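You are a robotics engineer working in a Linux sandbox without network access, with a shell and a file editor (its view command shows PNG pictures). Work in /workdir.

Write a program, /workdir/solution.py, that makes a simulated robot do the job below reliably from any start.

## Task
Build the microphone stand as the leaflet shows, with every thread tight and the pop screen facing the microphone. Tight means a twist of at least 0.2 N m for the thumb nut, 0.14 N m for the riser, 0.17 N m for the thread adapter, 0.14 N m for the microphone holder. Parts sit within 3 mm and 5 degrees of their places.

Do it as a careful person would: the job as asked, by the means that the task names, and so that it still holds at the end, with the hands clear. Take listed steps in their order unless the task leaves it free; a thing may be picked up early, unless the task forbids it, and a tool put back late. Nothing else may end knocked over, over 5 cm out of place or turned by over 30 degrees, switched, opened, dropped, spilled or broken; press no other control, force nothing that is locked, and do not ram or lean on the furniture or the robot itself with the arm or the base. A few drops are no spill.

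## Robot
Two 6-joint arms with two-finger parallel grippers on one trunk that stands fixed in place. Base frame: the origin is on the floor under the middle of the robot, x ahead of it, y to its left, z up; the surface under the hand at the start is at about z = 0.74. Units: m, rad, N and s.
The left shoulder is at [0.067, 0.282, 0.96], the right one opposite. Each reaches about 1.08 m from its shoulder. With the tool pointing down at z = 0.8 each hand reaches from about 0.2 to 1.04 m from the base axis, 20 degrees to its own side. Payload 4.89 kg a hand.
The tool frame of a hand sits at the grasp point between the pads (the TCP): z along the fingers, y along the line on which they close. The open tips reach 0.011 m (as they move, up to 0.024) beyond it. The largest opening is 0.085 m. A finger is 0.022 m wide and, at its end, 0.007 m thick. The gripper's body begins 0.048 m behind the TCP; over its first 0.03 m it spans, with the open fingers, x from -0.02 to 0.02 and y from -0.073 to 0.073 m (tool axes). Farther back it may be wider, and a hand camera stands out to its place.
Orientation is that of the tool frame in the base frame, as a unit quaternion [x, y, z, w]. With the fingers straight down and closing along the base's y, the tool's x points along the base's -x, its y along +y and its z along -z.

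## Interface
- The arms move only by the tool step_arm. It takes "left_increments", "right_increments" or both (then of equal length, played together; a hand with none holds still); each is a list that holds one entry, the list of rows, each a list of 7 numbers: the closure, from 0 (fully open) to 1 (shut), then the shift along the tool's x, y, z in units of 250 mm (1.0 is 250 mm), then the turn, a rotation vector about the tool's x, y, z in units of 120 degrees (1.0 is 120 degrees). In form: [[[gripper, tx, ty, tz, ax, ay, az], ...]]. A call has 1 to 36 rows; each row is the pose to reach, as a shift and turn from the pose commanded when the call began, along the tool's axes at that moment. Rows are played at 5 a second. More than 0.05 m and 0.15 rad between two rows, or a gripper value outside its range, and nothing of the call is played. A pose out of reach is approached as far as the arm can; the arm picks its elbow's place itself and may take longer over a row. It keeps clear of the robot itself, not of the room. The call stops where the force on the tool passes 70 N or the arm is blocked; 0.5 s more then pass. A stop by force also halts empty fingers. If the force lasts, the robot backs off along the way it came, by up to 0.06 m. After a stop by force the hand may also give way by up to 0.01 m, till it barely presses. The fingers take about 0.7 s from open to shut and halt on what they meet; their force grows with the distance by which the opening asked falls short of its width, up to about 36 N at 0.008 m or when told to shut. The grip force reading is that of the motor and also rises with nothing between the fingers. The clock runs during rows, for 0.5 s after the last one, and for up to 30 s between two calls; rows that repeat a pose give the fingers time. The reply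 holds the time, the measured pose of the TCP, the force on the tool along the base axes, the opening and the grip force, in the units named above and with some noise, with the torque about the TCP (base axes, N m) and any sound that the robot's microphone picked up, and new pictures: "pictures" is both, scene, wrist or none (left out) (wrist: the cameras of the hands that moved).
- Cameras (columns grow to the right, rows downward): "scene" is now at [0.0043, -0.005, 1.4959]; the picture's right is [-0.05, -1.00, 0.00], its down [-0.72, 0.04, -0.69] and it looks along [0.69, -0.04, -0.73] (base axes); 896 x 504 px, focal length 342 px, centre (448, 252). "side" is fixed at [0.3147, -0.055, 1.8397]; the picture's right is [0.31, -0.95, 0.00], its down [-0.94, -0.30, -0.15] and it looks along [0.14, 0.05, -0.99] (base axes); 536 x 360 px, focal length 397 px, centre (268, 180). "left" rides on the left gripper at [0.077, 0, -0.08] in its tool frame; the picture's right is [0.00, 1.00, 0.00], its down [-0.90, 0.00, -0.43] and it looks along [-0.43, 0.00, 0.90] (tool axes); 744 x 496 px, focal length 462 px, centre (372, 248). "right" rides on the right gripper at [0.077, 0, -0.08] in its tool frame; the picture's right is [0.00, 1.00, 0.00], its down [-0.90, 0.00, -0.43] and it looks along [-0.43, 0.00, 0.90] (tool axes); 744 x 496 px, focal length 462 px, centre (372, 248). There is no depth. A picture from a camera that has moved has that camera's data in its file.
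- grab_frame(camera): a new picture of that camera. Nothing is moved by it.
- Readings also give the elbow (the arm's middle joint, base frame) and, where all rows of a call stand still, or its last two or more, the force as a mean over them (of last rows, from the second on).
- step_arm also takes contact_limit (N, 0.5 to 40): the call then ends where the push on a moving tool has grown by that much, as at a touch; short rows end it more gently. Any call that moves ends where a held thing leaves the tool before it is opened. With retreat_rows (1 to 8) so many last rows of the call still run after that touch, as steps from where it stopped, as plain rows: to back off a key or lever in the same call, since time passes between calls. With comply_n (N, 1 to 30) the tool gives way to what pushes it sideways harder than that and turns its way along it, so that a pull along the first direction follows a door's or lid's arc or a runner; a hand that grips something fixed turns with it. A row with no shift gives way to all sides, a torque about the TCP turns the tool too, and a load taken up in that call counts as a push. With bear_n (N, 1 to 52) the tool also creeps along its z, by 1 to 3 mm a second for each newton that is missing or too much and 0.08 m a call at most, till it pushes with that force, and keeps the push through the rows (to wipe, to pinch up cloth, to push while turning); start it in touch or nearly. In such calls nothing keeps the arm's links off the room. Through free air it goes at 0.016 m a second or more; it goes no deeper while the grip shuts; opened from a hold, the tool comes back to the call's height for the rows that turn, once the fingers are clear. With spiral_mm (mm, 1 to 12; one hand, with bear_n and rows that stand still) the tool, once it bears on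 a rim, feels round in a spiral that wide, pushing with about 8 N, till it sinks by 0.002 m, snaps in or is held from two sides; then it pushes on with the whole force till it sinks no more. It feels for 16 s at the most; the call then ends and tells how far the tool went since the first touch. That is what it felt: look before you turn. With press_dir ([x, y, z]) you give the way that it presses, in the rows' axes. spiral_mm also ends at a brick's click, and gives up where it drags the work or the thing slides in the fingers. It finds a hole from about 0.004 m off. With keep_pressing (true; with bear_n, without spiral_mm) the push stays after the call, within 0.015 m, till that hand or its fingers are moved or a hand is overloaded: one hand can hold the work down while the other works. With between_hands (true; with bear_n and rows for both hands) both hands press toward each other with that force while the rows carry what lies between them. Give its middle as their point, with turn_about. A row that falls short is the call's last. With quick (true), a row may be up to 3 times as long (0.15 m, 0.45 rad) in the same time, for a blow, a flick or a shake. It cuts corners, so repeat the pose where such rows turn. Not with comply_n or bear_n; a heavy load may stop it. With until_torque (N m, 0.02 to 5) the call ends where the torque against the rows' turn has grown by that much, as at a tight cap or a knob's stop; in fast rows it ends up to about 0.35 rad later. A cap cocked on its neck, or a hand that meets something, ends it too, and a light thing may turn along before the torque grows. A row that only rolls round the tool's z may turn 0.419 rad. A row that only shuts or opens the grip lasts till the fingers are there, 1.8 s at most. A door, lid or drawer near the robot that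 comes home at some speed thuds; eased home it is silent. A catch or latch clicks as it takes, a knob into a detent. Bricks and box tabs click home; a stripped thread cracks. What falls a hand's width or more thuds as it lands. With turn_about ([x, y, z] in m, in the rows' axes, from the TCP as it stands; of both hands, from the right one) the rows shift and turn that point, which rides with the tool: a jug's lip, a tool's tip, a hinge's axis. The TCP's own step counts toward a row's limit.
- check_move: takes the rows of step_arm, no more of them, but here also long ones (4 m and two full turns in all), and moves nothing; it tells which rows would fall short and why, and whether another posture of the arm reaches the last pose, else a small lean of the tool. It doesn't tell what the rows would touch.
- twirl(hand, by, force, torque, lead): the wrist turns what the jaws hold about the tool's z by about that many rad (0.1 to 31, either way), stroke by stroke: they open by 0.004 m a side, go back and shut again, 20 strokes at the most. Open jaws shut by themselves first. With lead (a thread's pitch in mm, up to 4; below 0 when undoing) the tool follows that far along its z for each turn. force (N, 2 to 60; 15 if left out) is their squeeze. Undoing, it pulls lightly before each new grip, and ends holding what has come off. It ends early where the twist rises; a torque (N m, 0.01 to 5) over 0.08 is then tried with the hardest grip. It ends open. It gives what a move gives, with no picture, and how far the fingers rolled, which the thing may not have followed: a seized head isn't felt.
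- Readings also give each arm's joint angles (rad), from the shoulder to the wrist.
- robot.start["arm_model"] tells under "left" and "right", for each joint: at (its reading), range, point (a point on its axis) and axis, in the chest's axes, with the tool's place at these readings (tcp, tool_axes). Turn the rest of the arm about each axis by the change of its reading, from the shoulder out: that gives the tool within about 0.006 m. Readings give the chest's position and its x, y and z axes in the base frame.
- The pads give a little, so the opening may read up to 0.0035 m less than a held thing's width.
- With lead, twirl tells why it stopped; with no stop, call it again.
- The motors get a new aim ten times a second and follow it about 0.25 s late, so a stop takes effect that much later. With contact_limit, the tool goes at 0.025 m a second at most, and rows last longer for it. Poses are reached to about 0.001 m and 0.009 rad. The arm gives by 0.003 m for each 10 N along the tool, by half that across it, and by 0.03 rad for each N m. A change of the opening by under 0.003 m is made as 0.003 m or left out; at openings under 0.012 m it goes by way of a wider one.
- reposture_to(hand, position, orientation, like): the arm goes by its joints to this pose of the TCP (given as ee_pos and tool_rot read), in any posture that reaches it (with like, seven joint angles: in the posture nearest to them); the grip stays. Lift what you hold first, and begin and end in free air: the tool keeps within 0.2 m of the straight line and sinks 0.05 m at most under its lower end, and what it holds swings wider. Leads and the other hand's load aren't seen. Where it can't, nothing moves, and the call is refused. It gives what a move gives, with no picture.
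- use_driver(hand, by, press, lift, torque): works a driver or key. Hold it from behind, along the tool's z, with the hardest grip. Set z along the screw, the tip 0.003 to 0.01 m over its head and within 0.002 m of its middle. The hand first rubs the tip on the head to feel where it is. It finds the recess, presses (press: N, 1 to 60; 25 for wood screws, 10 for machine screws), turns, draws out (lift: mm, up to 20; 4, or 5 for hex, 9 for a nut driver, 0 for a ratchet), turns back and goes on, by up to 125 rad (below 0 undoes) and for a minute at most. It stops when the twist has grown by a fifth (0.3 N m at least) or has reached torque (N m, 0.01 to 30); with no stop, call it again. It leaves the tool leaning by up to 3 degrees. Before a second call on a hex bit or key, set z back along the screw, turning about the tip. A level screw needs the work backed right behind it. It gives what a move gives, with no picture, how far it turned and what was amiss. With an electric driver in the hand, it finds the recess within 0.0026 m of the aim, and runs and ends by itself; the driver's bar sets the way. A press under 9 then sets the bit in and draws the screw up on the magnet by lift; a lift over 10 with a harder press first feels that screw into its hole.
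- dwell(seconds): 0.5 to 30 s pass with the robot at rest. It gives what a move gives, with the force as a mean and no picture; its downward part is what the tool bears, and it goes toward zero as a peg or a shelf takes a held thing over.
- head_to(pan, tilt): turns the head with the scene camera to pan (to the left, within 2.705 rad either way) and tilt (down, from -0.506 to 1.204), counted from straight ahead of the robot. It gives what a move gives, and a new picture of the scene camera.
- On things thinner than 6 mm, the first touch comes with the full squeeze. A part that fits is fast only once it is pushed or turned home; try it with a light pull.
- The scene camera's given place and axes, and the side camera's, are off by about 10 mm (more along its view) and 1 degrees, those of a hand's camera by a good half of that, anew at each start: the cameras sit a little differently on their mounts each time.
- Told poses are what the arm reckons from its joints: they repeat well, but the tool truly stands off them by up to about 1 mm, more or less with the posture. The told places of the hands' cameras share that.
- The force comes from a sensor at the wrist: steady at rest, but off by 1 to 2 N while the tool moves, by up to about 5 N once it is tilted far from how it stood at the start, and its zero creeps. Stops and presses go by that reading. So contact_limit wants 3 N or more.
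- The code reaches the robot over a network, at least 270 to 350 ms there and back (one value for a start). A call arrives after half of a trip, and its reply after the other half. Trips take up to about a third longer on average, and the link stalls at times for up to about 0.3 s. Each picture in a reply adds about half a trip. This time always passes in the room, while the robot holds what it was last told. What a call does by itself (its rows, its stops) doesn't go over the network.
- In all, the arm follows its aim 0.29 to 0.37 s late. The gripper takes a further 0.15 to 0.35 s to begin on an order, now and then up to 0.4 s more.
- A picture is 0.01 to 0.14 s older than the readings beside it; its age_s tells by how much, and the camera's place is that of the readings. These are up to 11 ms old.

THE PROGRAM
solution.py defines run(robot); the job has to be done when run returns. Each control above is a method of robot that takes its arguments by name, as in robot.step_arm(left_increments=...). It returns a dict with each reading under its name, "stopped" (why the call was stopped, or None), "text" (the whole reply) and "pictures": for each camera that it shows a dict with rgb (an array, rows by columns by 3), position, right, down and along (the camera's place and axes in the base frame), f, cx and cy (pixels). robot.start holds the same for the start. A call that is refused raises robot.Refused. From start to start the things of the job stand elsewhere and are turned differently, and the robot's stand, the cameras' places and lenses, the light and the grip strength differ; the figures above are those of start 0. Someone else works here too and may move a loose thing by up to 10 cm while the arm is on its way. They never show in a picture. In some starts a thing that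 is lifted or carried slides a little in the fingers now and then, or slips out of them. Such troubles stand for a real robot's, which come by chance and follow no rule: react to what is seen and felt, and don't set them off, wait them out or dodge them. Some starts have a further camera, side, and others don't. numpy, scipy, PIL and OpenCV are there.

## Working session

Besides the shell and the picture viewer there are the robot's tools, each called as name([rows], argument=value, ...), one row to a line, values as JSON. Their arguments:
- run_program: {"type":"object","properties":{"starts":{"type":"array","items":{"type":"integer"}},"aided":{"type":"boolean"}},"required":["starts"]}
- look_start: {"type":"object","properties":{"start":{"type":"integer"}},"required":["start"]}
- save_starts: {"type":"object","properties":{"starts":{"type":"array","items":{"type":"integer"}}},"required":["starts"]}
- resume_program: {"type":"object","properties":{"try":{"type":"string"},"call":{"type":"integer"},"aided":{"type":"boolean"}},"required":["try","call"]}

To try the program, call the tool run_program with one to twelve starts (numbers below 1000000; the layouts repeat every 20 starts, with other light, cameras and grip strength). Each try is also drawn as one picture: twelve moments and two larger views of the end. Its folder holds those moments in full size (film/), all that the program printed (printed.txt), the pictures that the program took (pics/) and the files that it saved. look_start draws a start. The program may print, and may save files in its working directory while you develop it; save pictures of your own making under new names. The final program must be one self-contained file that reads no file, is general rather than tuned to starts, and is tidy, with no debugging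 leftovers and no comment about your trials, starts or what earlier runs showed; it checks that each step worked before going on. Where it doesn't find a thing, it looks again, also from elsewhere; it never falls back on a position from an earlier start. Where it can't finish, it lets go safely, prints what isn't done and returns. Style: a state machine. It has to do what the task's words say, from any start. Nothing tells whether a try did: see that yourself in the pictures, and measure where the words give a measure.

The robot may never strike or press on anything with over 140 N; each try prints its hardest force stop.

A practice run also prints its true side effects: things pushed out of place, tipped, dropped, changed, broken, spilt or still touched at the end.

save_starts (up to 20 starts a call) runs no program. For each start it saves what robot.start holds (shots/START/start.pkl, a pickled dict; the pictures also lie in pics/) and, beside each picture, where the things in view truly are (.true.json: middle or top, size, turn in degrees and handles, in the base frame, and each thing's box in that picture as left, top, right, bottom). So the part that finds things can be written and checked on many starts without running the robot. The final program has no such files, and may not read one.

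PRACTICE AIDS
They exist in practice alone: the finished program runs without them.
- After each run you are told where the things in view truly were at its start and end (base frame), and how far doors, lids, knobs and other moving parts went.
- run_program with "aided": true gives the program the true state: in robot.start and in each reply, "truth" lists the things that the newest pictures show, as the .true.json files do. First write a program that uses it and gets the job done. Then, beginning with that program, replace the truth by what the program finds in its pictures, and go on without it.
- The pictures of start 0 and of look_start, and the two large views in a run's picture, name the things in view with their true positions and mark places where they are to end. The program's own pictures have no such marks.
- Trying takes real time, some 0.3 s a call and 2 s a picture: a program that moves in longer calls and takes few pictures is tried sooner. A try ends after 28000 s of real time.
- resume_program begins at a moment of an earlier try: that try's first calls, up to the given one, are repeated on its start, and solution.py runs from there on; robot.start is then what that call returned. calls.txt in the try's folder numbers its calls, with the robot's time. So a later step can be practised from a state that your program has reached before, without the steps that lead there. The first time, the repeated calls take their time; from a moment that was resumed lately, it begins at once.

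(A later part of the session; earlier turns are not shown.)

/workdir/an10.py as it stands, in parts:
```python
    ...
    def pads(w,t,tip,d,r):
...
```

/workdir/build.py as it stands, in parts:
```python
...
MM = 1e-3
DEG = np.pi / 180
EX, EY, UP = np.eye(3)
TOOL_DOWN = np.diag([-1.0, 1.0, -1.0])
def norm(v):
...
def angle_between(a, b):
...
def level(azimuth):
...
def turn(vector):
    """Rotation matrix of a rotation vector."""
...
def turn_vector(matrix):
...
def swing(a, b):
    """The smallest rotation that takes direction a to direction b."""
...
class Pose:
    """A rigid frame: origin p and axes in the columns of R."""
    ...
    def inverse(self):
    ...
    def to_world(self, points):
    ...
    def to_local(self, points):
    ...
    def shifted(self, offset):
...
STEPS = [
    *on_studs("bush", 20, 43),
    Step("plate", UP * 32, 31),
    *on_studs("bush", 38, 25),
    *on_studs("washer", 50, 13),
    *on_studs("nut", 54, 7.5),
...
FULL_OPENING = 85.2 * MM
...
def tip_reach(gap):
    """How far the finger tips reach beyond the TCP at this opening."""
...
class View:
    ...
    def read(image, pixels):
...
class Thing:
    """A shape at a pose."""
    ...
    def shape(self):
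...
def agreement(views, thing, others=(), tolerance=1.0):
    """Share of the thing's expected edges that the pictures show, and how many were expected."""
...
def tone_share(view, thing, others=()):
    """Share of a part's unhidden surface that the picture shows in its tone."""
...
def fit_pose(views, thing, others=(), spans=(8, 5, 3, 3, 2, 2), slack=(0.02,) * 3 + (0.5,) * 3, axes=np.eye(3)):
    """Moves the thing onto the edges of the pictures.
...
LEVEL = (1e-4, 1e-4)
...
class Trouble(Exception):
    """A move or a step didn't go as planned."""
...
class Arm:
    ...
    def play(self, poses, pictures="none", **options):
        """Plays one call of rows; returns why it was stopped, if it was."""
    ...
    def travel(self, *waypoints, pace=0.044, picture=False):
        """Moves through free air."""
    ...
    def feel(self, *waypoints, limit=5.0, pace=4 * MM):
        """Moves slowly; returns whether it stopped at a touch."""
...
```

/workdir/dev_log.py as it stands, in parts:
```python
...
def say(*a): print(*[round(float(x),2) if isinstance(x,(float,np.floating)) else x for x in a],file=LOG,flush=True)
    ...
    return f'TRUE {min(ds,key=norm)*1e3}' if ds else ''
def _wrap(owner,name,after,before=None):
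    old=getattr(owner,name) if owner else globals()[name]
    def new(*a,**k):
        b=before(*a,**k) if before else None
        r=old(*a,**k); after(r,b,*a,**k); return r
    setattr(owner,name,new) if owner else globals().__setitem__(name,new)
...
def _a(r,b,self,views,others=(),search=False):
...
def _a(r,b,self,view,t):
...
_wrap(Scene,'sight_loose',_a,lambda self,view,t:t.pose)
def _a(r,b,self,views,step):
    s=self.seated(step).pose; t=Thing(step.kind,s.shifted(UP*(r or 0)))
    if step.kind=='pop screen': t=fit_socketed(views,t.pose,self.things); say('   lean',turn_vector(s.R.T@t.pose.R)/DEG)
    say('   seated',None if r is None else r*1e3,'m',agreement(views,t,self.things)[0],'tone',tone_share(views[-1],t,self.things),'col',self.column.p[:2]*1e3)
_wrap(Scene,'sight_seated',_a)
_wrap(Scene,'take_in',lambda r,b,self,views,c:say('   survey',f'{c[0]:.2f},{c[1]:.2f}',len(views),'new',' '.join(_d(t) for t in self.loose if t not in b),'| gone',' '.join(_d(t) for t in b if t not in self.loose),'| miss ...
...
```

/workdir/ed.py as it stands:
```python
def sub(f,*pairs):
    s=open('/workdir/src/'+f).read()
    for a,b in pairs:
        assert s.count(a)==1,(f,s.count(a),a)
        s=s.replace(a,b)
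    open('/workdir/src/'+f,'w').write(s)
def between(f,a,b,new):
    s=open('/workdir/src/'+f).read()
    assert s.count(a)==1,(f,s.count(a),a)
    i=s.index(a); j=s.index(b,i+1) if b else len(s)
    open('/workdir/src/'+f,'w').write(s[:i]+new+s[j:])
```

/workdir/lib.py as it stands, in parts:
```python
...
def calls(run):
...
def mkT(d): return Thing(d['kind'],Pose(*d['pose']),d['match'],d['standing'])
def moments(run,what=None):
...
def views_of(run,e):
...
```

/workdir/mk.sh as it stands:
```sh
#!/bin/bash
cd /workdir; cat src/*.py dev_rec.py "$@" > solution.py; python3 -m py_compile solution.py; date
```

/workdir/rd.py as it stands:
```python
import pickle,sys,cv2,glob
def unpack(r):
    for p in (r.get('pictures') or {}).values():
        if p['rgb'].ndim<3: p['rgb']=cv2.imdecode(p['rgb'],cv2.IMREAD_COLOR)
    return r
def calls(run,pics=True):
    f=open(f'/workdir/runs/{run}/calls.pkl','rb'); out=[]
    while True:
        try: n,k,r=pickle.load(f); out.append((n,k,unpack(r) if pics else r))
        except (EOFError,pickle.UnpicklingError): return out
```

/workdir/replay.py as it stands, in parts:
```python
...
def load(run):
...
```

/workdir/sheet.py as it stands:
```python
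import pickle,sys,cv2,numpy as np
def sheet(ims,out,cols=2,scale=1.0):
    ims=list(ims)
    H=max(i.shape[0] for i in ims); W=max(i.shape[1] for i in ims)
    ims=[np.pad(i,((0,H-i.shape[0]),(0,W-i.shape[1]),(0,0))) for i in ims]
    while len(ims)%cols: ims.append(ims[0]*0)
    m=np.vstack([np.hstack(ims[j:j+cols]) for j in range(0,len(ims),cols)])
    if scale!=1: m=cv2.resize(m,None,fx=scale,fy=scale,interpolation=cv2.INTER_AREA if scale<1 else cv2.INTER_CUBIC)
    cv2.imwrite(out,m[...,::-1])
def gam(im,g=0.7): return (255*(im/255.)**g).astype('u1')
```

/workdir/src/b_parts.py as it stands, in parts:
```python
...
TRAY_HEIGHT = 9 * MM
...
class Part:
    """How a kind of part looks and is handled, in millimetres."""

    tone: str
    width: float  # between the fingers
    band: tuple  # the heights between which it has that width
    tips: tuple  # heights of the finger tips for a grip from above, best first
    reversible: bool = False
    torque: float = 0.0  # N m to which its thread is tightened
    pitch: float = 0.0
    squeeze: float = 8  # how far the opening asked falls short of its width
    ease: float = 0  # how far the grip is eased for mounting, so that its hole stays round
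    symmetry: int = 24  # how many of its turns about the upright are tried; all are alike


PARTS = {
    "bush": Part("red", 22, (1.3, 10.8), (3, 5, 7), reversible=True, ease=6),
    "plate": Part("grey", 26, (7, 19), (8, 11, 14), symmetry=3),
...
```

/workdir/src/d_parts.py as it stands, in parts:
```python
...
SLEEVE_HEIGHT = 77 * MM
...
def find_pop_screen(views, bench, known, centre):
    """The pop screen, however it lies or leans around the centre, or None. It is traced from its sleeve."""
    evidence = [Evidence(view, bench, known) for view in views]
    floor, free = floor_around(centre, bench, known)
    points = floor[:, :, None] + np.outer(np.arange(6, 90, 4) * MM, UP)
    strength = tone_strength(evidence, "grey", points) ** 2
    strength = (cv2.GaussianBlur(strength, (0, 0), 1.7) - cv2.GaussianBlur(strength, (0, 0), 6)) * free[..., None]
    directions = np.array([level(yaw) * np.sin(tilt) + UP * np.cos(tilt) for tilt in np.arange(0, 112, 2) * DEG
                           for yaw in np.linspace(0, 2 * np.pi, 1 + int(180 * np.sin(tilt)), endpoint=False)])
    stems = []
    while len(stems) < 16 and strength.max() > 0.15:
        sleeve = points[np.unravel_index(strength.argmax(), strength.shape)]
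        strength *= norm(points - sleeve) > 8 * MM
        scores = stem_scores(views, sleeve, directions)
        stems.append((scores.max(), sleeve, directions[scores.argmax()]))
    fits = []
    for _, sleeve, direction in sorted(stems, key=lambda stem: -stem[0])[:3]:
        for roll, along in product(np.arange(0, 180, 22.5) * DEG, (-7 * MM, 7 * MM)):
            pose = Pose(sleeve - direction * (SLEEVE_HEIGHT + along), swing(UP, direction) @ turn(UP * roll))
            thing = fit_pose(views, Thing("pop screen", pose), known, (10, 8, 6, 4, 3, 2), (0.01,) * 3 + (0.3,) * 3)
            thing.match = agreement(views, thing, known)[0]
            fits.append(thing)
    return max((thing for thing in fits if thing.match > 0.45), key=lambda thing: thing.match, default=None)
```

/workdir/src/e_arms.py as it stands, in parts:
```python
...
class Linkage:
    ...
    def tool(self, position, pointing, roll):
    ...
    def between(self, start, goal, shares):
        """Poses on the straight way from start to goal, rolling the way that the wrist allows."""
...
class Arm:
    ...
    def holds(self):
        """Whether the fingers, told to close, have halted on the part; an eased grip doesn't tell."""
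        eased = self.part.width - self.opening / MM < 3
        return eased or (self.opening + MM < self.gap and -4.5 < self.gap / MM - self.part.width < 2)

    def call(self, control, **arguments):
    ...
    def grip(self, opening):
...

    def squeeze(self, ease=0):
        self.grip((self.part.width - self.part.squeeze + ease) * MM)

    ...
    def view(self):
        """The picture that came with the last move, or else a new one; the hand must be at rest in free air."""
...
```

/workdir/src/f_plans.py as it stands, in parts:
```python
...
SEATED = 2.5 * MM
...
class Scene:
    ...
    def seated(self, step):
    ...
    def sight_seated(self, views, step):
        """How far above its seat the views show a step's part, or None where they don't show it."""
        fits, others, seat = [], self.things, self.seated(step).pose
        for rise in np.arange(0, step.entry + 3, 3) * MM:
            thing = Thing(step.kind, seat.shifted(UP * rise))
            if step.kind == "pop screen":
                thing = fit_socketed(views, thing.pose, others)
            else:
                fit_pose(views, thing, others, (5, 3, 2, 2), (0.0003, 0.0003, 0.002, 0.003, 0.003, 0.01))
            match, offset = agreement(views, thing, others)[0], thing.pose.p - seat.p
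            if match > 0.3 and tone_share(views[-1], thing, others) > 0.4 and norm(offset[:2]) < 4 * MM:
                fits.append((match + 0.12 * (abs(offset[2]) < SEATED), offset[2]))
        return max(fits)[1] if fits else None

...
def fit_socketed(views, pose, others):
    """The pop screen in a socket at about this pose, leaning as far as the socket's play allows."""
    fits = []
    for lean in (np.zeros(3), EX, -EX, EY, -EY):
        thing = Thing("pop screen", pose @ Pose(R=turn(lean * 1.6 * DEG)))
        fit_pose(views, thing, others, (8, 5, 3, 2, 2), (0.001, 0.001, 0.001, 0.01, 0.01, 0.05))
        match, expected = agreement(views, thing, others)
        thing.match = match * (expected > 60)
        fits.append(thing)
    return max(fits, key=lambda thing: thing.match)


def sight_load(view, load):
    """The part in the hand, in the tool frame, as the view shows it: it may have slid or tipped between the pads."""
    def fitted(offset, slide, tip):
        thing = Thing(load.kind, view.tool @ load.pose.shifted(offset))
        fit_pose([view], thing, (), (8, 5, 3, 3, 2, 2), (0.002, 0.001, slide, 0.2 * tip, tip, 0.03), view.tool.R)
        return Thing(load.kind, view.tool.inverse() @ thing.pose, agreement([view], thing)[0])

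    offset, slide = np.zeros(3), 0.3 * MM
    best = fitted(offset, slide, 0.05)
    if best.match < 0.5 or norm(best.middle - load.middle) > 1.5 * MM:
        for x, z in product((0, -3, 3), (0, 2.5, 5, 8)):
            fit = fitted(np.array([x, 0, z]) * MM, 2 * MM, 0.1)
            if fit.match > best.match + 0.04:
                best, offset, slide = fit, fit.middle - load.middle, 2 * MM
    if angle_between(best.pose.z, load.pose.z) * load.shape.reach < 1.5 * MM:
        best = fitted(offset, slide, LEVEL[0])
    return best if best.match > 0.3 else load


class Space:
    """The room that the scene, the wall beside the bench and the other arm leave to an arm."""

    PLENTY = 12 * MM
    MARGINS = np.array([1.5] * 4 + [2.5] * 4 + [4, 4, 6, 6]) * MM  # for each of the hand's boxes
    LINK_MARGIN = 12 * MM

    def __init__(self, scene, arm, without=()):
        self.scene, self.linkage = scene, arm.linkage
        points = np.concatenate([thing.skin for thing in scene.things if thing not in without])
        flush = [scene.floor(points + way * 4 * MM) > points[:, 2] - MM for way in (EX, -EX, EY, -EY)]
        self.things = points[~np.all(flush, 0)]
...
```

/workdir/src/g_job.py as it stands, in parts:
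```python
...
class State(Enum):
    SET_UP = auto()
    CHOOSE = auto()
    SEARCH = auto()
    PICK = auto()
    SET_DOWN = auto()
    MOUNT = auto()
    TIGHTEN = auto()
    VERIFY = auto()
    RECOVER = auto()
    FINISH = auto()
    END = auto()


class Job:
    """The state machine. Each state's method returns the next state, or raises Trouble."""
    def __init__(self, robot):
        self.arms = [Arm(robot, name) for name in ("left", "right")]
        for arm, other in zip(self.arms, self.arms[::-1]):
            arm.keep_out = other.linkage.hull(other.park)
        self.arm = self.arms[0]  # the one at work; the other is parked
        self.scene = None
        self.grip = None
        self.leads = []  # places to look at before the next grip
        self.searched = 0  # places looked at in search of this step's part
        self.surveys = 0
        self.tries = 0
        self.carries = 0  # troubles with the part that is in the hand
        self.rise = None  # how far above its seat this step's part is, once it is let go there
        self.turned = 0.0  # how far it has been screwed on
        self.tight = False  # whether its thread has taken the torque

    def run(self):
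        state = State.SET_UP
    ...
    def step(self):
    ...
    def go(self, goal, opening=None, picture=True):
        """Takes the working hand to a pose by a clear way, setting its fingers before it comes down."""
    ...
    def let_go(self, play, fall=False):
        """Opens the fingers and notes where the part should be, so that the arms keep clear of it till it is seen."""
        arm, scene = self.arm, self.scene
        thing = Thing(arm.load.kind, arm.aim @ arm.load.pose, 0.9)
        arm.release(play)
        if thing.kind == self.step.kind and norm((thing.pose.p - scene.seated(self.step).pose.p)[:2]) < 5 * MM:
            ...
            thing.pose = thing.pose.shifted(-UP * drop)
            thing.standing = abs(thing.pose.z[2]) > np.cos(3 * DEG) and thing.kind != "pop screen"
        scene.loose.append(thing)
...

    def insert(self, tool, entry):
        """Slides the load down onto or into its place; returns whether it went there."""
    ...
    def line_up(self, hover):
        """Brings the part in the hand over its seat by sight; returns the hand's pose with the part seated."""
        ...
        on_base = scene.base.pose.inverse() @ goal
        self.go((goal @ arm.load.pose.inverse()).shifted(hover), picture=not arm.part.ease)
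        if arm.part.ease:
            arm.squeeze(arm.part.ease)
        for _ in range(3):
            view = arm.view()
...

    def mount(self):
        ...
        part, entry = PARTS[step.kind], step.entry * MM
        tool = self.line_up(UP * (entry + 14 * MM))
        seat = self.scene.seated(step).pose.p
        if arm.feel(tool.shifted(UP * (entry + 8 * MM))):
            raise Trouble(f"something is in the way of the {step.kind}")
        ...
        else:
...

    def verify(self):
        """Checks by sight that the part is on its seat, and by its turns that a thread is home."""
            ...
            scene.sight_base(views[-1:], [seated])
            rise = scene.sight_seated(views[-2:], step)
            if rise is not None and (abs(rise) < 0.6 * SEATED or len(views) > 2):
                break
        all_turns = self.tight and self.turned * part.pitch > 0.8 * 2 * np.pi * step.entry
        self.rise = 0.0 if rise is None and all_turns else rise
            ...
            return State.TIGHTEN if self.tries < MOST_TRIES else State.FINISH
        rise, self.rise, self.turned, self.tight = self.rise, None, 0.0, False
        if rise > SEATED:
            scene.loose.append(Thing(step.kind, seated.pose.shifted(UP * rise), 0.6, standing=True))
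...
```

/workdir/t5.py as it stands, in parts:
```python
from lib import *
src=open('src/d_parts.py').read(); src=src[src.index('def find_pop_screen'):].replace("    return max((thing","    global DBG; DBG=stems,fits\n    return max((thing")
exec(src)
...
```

```bash
cd /workdir && cat > e1.py <<'E'
from ed import *
sub('b_parts.py',("    ease: float = 0  # how far the grip is eased for mounting, so that its hole stays round\n",""),
 ("reversible=True, ease=6),","reversible=True, squeeze=3.5),"))
sub('e_arms.py',('''        """Whether the fingers, told to close, have halted on the part; an eased grip doesn't tell."""
        eased = self.part.width - self.opening / MM < 3
        return eased or (self.opening + MM < self.gap and -4.5 < self.gap / MM - self.part.width < 2)
''','''        """Whether the fingers, told to close, have halted on the part."""
        return self.opening + MM < self.gap and -4.5 < self.gap / MM - self.part.width < 2
'''),('''    def squeeze(self, ease=0):
        self.grip((self.part.width - self.part.squeeze + ease) * MM)''','''    def squeeze(self):
        self.grip((self.part.width - self.part.squeeze) * MM)'''))
sub('g_job.py',(''', picture=not arm.part.ease)
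        if arm.part.ease:
            arm.squeeze(arm.part.ease)
''',''')
'''),("thing.standing = abs(thing.pose.z[2]) > np.cos(3 * DEG) and thing.kind != \"pop screen\"","thing.standing = thing.kind != \"pop screen\" and bool(abs(thing.pose.z[2]) > np.cos(3 * DEG))"))
between('f_plans.py','def sight_load(view, load):','class Space:','''def sight_load(view, load):
    """The part in the hand, in the tool frame, as the view shows it: it may have slid or tipped between the pads."""
    def fitted(offset, across, along, tip=0.05):
        thing = Thing(load.kind, view.tool @ load.pose.shifted(np.array(offset) * MM))
        slack = across * MM, MM, along * MM, 0.2 * tip, tip, 0.03
        fit_pose([view], thing, (), (8, 5, 3, 3, 2, 2), slack, view.tool.R)
        return Thing(load.kind, view.tool.inverse() @ thing.pose, agreement([view], thing)[0])

    def shift(fit):
        """How far the point between the pads has moved, in millimetres."""
        return fit.pose.to_world(load.pose.to_local(pinch)) / MM - pinch / MM

    def belief(fit):
        """One view hardly tells a slide along the fingers from one across them; the former is likelier."""
        x, _, z = np.abs(shift(fit))
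        return fit.match - 0.15 * np.clip(x - 0.5, 0, 0.5) - 0.02 * (z > 0.6)

    pinch, fits = UP * 0.015, []
    for offsets, across, along in (([(0, 0, 0)], 2, 0.3), (product([0], [0], (-2.5, 1.5, 4, 7)), 0.2, 3),
                                   (product((-3, 0, 3), [0], (0, 3, 7)), 2, 2)):
        fits += [(fitted(offset, across, along), across, along) for offset in offsets]
        best, across, along = max(fits, key=lambda fit: belief(fit[0]))
        if best.match > 0.5 and abs(shift(best)[0]) < 0.65:
            break
    if load.kind != "pop screen" and angle_between(best.pose.z, load.pose.z) * load.shape.reach < 1.5 * MM:
        best = fitted((best.middle - load.middle) / MM, across, along, LEVEL[0])
    return best if best.match > 0.3 else load


''')
sub('d_parts.py',('''        for roll, along in product(np.arange(0, 180, 22.5) * DEG, (-7 * MM, 7 * MM)):
            pose = Pose(sleeve - direction * (SLEEVE_HEIGHT + along), swing(UP, direction) @ turn(UP * roll))
            thing = fit_pose(views, Thing("pop screen", pose), known, (10, 8, 6, 4, 3, 2), (0.01,) * 3 + (0.3,) * 3)
''','''        poses = [Pose(sleeve - direction * (SLEEVE_HEIGHT + along * MM), swing(UP, direction)) for along in (-7, 7)]
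        if direction[2] > 0.6:
            poses.append(Pose([*sleeve[:2], bench.height + TRAY_HEIGHT]))
        for pose, roll in product(poses, np.arange(0, 180, 22.5) * DEG):
            thing = Thing("pop screen", pose @ Pose(R=turn(UP * roll)))
            fit_pose(views, thing, known, (10, 8, 6, 4, 3, 2), (0.01,) * 3 + (0.3,) * 3)
'''))
E
python3 e1.py; sed -i "s/{\"S\"\*t.standing}/{\"S\"*bool(t.standing)}/" dev_log.py
(python3 t5.py 012_start2 > o1.txt; python3 grab.py 012_start17; python3 grab.py 012_start0) & (python3 grab.py 012_start11; python3 grab.py 012_start5); wait; cat o1.txt; ls runs/*/moments.pkl
```

```text
mount: the pop screen didn't go onto its place
the stand is built
the stand is built
mount: the pop screen didn't go onto its place
mount: the pop screen didn't go onto its place
mount: the pop screen didn't go onto its place
set_down: the pop screen didn't go into its block
the stand is built
the stand is built
['windscreen', 'collar', 'adapter', 'holder', 'riser', 'microphone', 'bush', 'bush', 'bush', 'bush', 'bush', 'bush', 'nut', 'nut', 'nut', 'plate', 'washer', 'washer', 'washer']
012_start2 2 6 (array([ 701.67, -241.76,  865.59]), np.float64(0.04374734343535514), np.float64(0.7988425244763804))
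  0.54 [ 706.32 -238.46  826.65] [0.02 0.03 1.  ]
  0.51 [ 700.32 -244.46  818.65] [ 0.01 -0.07  1.  ]
  0.51 [ 700.32 -244.46  826.65] [-0.02 -0.07  1.  ]
  0.46 [ 667.32 -466.46  810.65] [0.12 0.8  0.59]
   [0.44, 0.53, 0.8, 0.4, 0.8]
012_start2 3 11 (array([ 701.44, -241.66,  865.66]), np.float64(0.0636857785018231), np.float64(0.8117662850904688))
  0.54 [ 702.5  -242.04  810.65] [0.1  0.09 0.99]
  0.54 [ 699.5  -242.04  818.65] [0.08 0.19 0.98]
  0.52 [ 702.5  -242.04  826.65] [0.05 0.2  0.98]
  0.51 [ 702.5  -242.04  766.65] [0.06 0.03 1.  ]
   [0.38, 0.81, 0.78, 0.24, 0.81]
012_start2 4 5 (array([ 701.7 , -241.44,  865.43]), np.float64(0.13865769712407744), np.float64(0.8657384502706131))
  0.56 [ 702.87 -247.72  758.65] [-0.49  0.5   0.72]
  0.51 [ 696.87 -238.72  770.65] [-0.19  0.72  0.67]
  0.45 [ 693.87 -229.72  778.65] [-0.16  0.75  0.64]
  0.37 [ 708.87 -253.72  754.65] [-0.53  0.61  0.59]
   [0.18, 0.68, 0.87, 0.12, 0.42]
runs/011_start0/moments.pkl
runs/011_start11/moments.pkl
runs/011_start17/moments.pkl
runs/011_start3/moments.pkl
runs/012_start0/moments.pkl
runs/012_start11/moments.pkl
runs/012_start17/moments.pkl
runs/012_start2/moments.pkl
runs/012_start3/moments.pkl
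runs/012_start5/moments.pkl
runs/012_start7/moments.pkl
runs/012_start9/moments.pkl
```

```bash
cd /workdir && cat > t6.py <<'E'
from lib import *
for run in sys.argv[1:]:
    for e in moments(run,'sight_load'):
        v=views_of(run,e)[0]; t=mkT(e['thing']); t0=time.time(); r=sight_load(v,t)
        d=(r.pose.p-t.pose.p)*1e3
        ts=[x for x in calls(run)[e['n']][2].get('truth') or [] if x['name']==t.kind]
        tr=(v.tool.to_local(np.array(ts[0]['centre']))-r.middle)*1e3 if ts else ''
        if t.kind=='pop screen' or norm(d)>.55: print(run,e['n'],t.kind,d,'tip %.1f'%(turn_vector(r.pose.R@t.pose.R.T)[1]/DEG),'m %.2f'%r.match,tr,'%.1fs'%(time.time()-t0))
E
python3 t6.py 011_start0 011_start11 011_start17 011_start3 > o1.txt & python3 t6.py 012_start17 012_start11 012_start5 > o2.txt; wait; cat o1.txt o2.txt
```

```text
011_start0 79 bush [-0.34  0.6   0.13] tip 0.0 m 0.52  0.0s
011_start0 335 pop screen [ 0.5  -0.33 -0.03] tip 0.3 m 0.73  0.0s
011_start11 36 bush [-0.62  0.21  0.04] tip 0.0 m 0.66  0.0s
011_start11 44 bush [-0.39  0.43  0.04] tip 0.0 m 0.64  0.0s
011_start11 75 bush [-0.27 -0.48  0.08] tip 0.0 m 0.62  0.0s
011_start11 208 riser [-0.56 -0.01  0.17] tip -0.0 m 0.63  0.0s
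011_start11 278 windscreen [-0.72  0.02  0.06] tip 0.0 m 0.74  0.1s
011_start11 294 windscreen [-0.72  0.07  0.5 ] tip 0.0 m 0.74  0.1s
011_start11 304 pop screen [ 0.58  1.09 -0.59] tip 0.3 m 0.63  0.1s
011_start11 307 pop screen [ 0.52  0.73 -0.26] tip 0.3 m 0.63  0.1s
011_start11 310 pop screen [0.07 0.9  0.4 ] tip 0.1 m 0.60  0.1s
011_start17 41 bush [-0.04  0.3  -2.73] tip -0.0 m 0.90  0.1s
011_start17 70 bush [-2.05 -0.13  0.  ] tip 0.0 m 0.66  0.1s
011_start17 127 bush [-0.33 -0.5   0.11] tip 0.0 m 0.57  0.0s
011_start17 161 washer [0.01 0.01 3.81] tip -0.0 m 0.81  0.1s
011_start17 292 windscreen [-0.47  0.04  0.49] tip 0.0 m 0.71  0.0s
011_start17 302 pop screen [ 0.49 -1.13 -0.  ] tip 0.1 m 0.82  0.0s
011_start3 277 adapter [ 0.08 -0.03  1.69] tip 0.0 m 0.76  0.1s
012_start17 29 pop screen [0.12 0.56 0.01] tip -0.1 m 0.86 [ 0.58 -0.02  0.63] 0.0s
012_start17 42 pop screen [ 0.15  0.62 -0.49] tip 0.1 m 0.74 [-2.04 -0.25  0.7 ] 0.2s
012_start17 53 pop screen [-1.04  0.6  -0.03] tip -0.3 m 0.77 [-0.52 -0.16  0.  ] 0.0s
012_start17 64 pop screen [ 1.48  0.34 -0.05] tip 0.5 m 0.69 [-2.02  0.03 -0.59] 0.0s
012_start17 75 pop screen [0.38 0.93 6.61] tip 0.2 m 0.78 [-1.45 -0.03 -0.57] 0.2s
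012_start17 86 pop screen [-0.7   1.04  3.52] tip -0.3 m 0.85 [-0.89 -0.25  3.01] 0.2s
012_start17 103 pop screen [0.2  0.77 1.52] tip 0.1 m 0.81 [ 1.09 -0.18 -1.56] 0.2s
012_start17 116 pop screen [-0.51 -0.43  5.63] tip -0.3 m 0.80 [ 1.67 -0.59 -6.39] 0.2s
012_start17 131 pop screen [ 0.54 -0.63 -0.03] tip 0.2 m 0.84 [-0.39 -0.5   0.52] 0.0s
012_start17 147 pop screen [ 0.71  0.62 -0.03] tip 0.1 m 0.82 [ 0.83  0.21 -0.74] 0.0s
012_start17 160 pop screen [ 0.63 -0.65 -0.  ] tip 0.2 m 0.84 [ 0.3  -0.04  0.96] 0.0s
012_start17 177 pop screen [ 0.93  0.82 -0.03] tip 0.2 m 0.84 [ 0.01  0.35 -0.17] 0.0s
012_start17 191 pop screen [ 1.47 -0.69  0.01] tip 0.5 m 0.68 [-1.96 -0.58 -0.24] 0.0s
012_start17 208 pop screen [ 0.87 -0.78 -0.02] tip 0.2 m 0.84 [ 0.77 -0.63 -0.12] 0.0s
012_start11 29 pop screen [ 0.73 -0.53 -0.09] tip 0.4 m 0.64 [-0.56 -0.83  0.03] 0.4s
012_start11 42 pop screen [ 0.4   0.61 -0.01] tip 0.2 m 0.66 [-0.07  0.64 -0.98] 0.1s
012_start11 57 pop screen [1.24 0.42 0.02] tip 0.2 m 0.68 [ 0.77  0.62 -1.1 ] 0.0s
012_start11 74 pop screen [0.42 0.63 3.8 ] tip 0.2 m 0.68 [ 1.4   0.9  -5.74] 0.1s
012_start11 90 pop screen [ 0.71 -0.7  -0.23] tip 0.4 m 0.68 [ 0.21  0.79 -0.74] 0.4s
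012_start11 105 pop screen [0.28 0.45 0.56] tip 0.2 m 0.68 [ 0.15  0.63 -1.91] 0.2s
012_start11 120 pop screen [0.34 0.45 2.67] tip 0.2 m 0.68 [ 1.04  1.13 -4.55] 0.2s
012_start11 134 pop screen [ 0.66  0.57 -0.13] tip 0.3 m 0.66 [ 0.77  0.96 -1.25] 0.1s
012_start11 145 pop screen [1.2  0.81 0.02] tip 0.5 m 0.66 [-0.09  0.81 -1.64] 0.0s
012_start11 158 pop screen [ 0.46  0.67 -0.94] tip 0.2 m 0.67 [-0.28  0.37 -0.52] 0.1s
012_start5 29 pop screen [-0.04  0.77  0.76] tip -0.1 m 0.80 [0.88 0.26 0.96] 0.5s
012_start5 30 pop screen [-0.3   0.44 -0.  ] tip -0.1 m 0.80 [1.08 0.04 1.01] 0.0s
012_start5 44 pop screen [ 0.37 -0.99  0.01] tip 0.1 m 0.84 [-1.18 -0.16  1.39] 0.0s
012_start5 59 pop screen [0.28 0.78 0.  ] tip -0.0 m 0.82 [-0.71 -0.05  1.35] 0.0s
012_start5 74 pop screen [ 0.73 -1.14  0.02] tip 0.1 m 0.82 [-1.35 -0.01  1.5 ] 0.0s
012_start5 90 pop screen [ 0.26  0.32 -0.02] tip 0.2 m 0.82 [-1.04 -0.21  1.15] 0.4s
012_start5 103 pop screen [ 0.43 -0.19  0.02] tip 0.1 m 0.82 [-0.92 -0.78  1.62] 0.0s
012_start5 120 pop screen [ 0.49 -1.18 -0.03] tip 0.3 m 0.82 [-1.27  0.08  0.85] 0.0s
012_start5 132 pop screen [ 0.55 -1.3  -0.05] tip 0.1 m 0.81 [-0.61 -0.74  1.23] 0.0s
012_start5 149 pop screen [-0.43 -0.74 -0.  ] tip -0.1 m 0.66 [-3.61 -0.17  2.12] 0.0s
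```

```bash
cd /workdir && cat > e2.py <<'E'
from ed import *
sub('f_plans.py',('''        if best.match > 0.5 and abs(shift(best)[0]) < 0.65:
            break
    if load.kind != "pop screen" and angle_between(''','''        if best.match > 0.5 and (load.kind == "pop screen" or abs(shift(best)[0]) < 0.65):
            break
    if angle_between('''),
('''    for lean in (np.zeros(3), EX, -EX, EY, -EY):
        thing = Thing("pop screen", pose @ Pose(R=turn(lean * 1.6 * DEG)))''','''    for x, y in product((0, -1.5, 1.5), repeat=2):
        thing = Thing("pop screen", pose @ Pose(R=turn(np.array([x, y, 0]) * DEG)))'''),
('''        """How far above its seat the views show a step's part, or None where they don't show it."""
''','''        """A step's part on or above its seat as the views show it, or None where they don't show it."""
'''),
('''fits.append((match + 0.12 * (abs(offset[2]) < SEATED), offset[2]))
        return max(fits)[1] if fits else None''','''fits.append((match + 0.12 * (abs(offset[2]) < SEATED), thing))
        return max(fits, key=lambda fit: fit[0])[1] if fits else None'''))
sub('g_job.py',('''    TIGHTEN = auto()
''','''    TIGHTEN = auto()
    STEADY = auto()
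'''),
('''        tool = self.line_up(UP * (entry + 14 * MM))
''','''        tool = self.line_up(UP * (entry + 14 * MM))
        tool = tool.shifted(tool.R[:, 0] * (0, 1, -1)[self.carries % 3] * (3 if step.kind == "pop screen" else 0.7) * MM)
'''),
('''    def verify(self):''','''    def steady(self):
        """Fences the pop screen in, by its faces and then by its rim, till it stands upright in its socket's play."""
        arm, seat = self.arm, self.scene.seated(self.step).pose
        for yaw, width, wide, tips in ((0, 6.5 * MM, 28 * MM, 0.21), (np.pi / 2, 68 * MM, FULL_OPENING, 0.192)):
            tools = [seat @ Pose(UP * (tips + tip_reach(width)), turn(UP * (yaw + flip)) @ TOOL_DOWN) for flip in (0, np.pi)]
            tool = min(tools, key=lambda tool: abs(arm.linkage.roll(tool)))
            hover = Pose(seat.p + UP * 0.275, tool.R)
            arm.travel(Pose([*arm.aim.p[:2], max(hover.p[2], arm.aim.p[2])], arm.aim.R), hover, pace=0.015)
            arm.grip(wide)
            if not arm.feel(tool):
                arm.grip(width + 2.8 * MM)
                arm.play([tool] * 12)
                arm.grip(wide)
        return State.VERIFY

    def verify(self):'''),
('''            rise = scene.sight_seated(views[-2:], step)
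            if rise is not None and (abs(rise) < 0.6 * SEATED or len(views) > 2):
                break
''','''            seen = scene.sight_seated(views[-2:], step)
            rise = seen and seen.pose.p[2] - seated.pose.p[2]
            if seen and (abs(rise) < 0.6 * SEATED or len(views) > 2):
                break
'''),
('''        rise, self.rise, self.turned, self.tight = self.rise, None, 0.0, False
''','''        if step.kind == "pop screen" and self.rise < SEATED and seen.pose.tilt > 0.8 * DEG and self.steadied < 4:
            self.steadied += 1
            return State.STEADY
        rise, self.rise, self.turned, self.tight = self.rise, None, 0.0, False
'''),
('''        self.tight = False  # whether its thread has taken the torque
''','''        self.tight = False  # whether its thread has taken the torque
        self.steadied = 0  # how often the pop screen has been set upright
'''))
E
python3 e2.py
python3 - <<'E'
s=open('/workdir/dev_log.py').read()
a=s.index("def _a(r,b,self,views,step):"); b=s.index("_wrap(Scene,'sight_seated',_a)")
s=s[:a]+'''def _a(r,b,self,views,step):
    s=self.seated(step).pose; t=r or Thing(step.kind,s)
    if step.kind=='pop screen': say('   lean',turn_vector(s.R.T@t.pose.R)/DEG,true_of('pop screen',self.seated(step).middle))
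    say('   seated',r and (r.pose.p-s.p)*1e3,'m',agreement(views,t,self.things)[0],'tone',tone_share(views[-1],t,self.things),'col',self.column.p[:2]*1e3)
'''+s[b:]
s=s.replace("def _wrap(","""def true_of(name,near):
    ts=[t for t in ROBOT.last.get('truth') or [] if t.get('name')==name]
    return ts and f"TRUE {(np.array(ts[0]['centre'])-near)*1e3} tilt {ts[0]['tilt']}"
def _wrap(""",1)
open('/workdir/dev_log.py','w').write(s)
E
cat > exp_a.py <<'E'

import os as _os
START=int(_os.getcwd().split('start')[-1])
def only(*kinds):
    STEPS[:]=[s for k in kinds for s in [x for x in STEPS if x.kind==k][:1]]
def pop_trials(times):
    only('pop screen'); count=[0]
    old_ver=Job.verify
    def verify(self):
        r=old_ver(self); sc=self.scene
        if sc.done and count[0]<times:
            count[0]+=1; sc.done=0; self.steadied=0; arm=self.arm
            s=sc.seated(STEPS[0]).pose; self.go(arm.linkage.tool(np.r_[s.p[:2],1.07],-UP,arm.linkage.roll(arm.aim)*0.4))
            t=fit_socketed([arm.view()],s,sc.things); say('   LEAN',turn_vector(s.R.T@t.pose.R)/DEG,t.match,true_of('pop screen',sc.seated(STEPS[0]).middle)); sc.loose.append(t)
        return r
    Job.verify=verify
def drops(kinds,times=1):
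    """opens the fingers in the lift, and puts a part down again instead of mounting it"""
    rng=np.random.default_rng(START); dropped=Counter(); todo=list(kinds)
    def promote():
        k=next(i for i,s in enumerate(STEPS) if s.kind==todo[0]); STEPS.insert(0,STEPS.pop(k))
    promote()
    old_mount=Job.mount; old_down=Job.set_down
    def mount(self):
        arm=self.arm; k=arm.load.kind
        if dropped[k]<times:
            dropped[k]+=1; h=rng.uniform(0,.03); arm.travel(arm.aim.shifted(UP*h+level(rng.uniform(0,6.3))*rng.uniform(0,.008))); say('   DROP',k,30+h*1e3)
            load,arm.load=arm.load,None; o=arm.opening; arm.grip(arm.part.width*MM+12*MM); arm.feel(arm.aim.shifted(UP*.01)); arm.grip(o); arm.load=load
            raise Trouble('dropped')
        say('   RECOVERED',k,'tries',self.tries)
        self.carries=1; old_down(self); del todo[0]; self.tries=self.searched=0; self.scene.failed.clear()
        if not todo: return State.FINISH
        promote()
        return State.CHOOSE
    Job.mount=mount
    old_fin=Job.finish
    def finish(self):
        if len(todo)>1 and self.scene and not self.arm.load:
            say('!! GAVE UP',todo[0]); del todo[0]; promote(); self.tries=self.searched=0; self.scene.failed.clear(); return State.CHOOSE
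        return old_fin(self)
    Job.finish=finish
E
sed -n '/def plan_direct/,/^def plan_shift/p' src/f_plans.py | head -12
```

```text
def plan_direct(space, thing, step):
    """A grip from which the part can be mounted at once, or None."""
    part = PARTS[thing.kind]
    if not thing.standing and (part.torque or thing.pose.tilt > (50 if thing.kind == "pop screen" else 15) * DEG):
        return None
    return cheapest_grip(space, thing, part, holds_from_above(thing.kind),
                         lambda grip: (plan_mount(space, step, grip.hold)[0], None))


def plan_shift(space, thing):
```

```bash
cd /workdir && cat > exp_1.py <<'E'
PLAN={1:'washer plate microphone nut',2:'washer holder collar bush',3:'nut windscreen riser washer',4:'plate microphone adapter bush',
 6:'collar holder washer nut',8:'microphone plate bush windscreen',10:'riser adapter collar washer',12:'windscreen holder nut microphone'}
if START in (0,17): pop_trials(4)
elif START in PLAN: drops(PLAN[START].split())
else: STEPS[:]=STEPS[:7]
E
./mk.sh dev_log.py exp_a.py exp_1.py
```

```text
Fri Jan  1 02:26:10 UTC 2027
```

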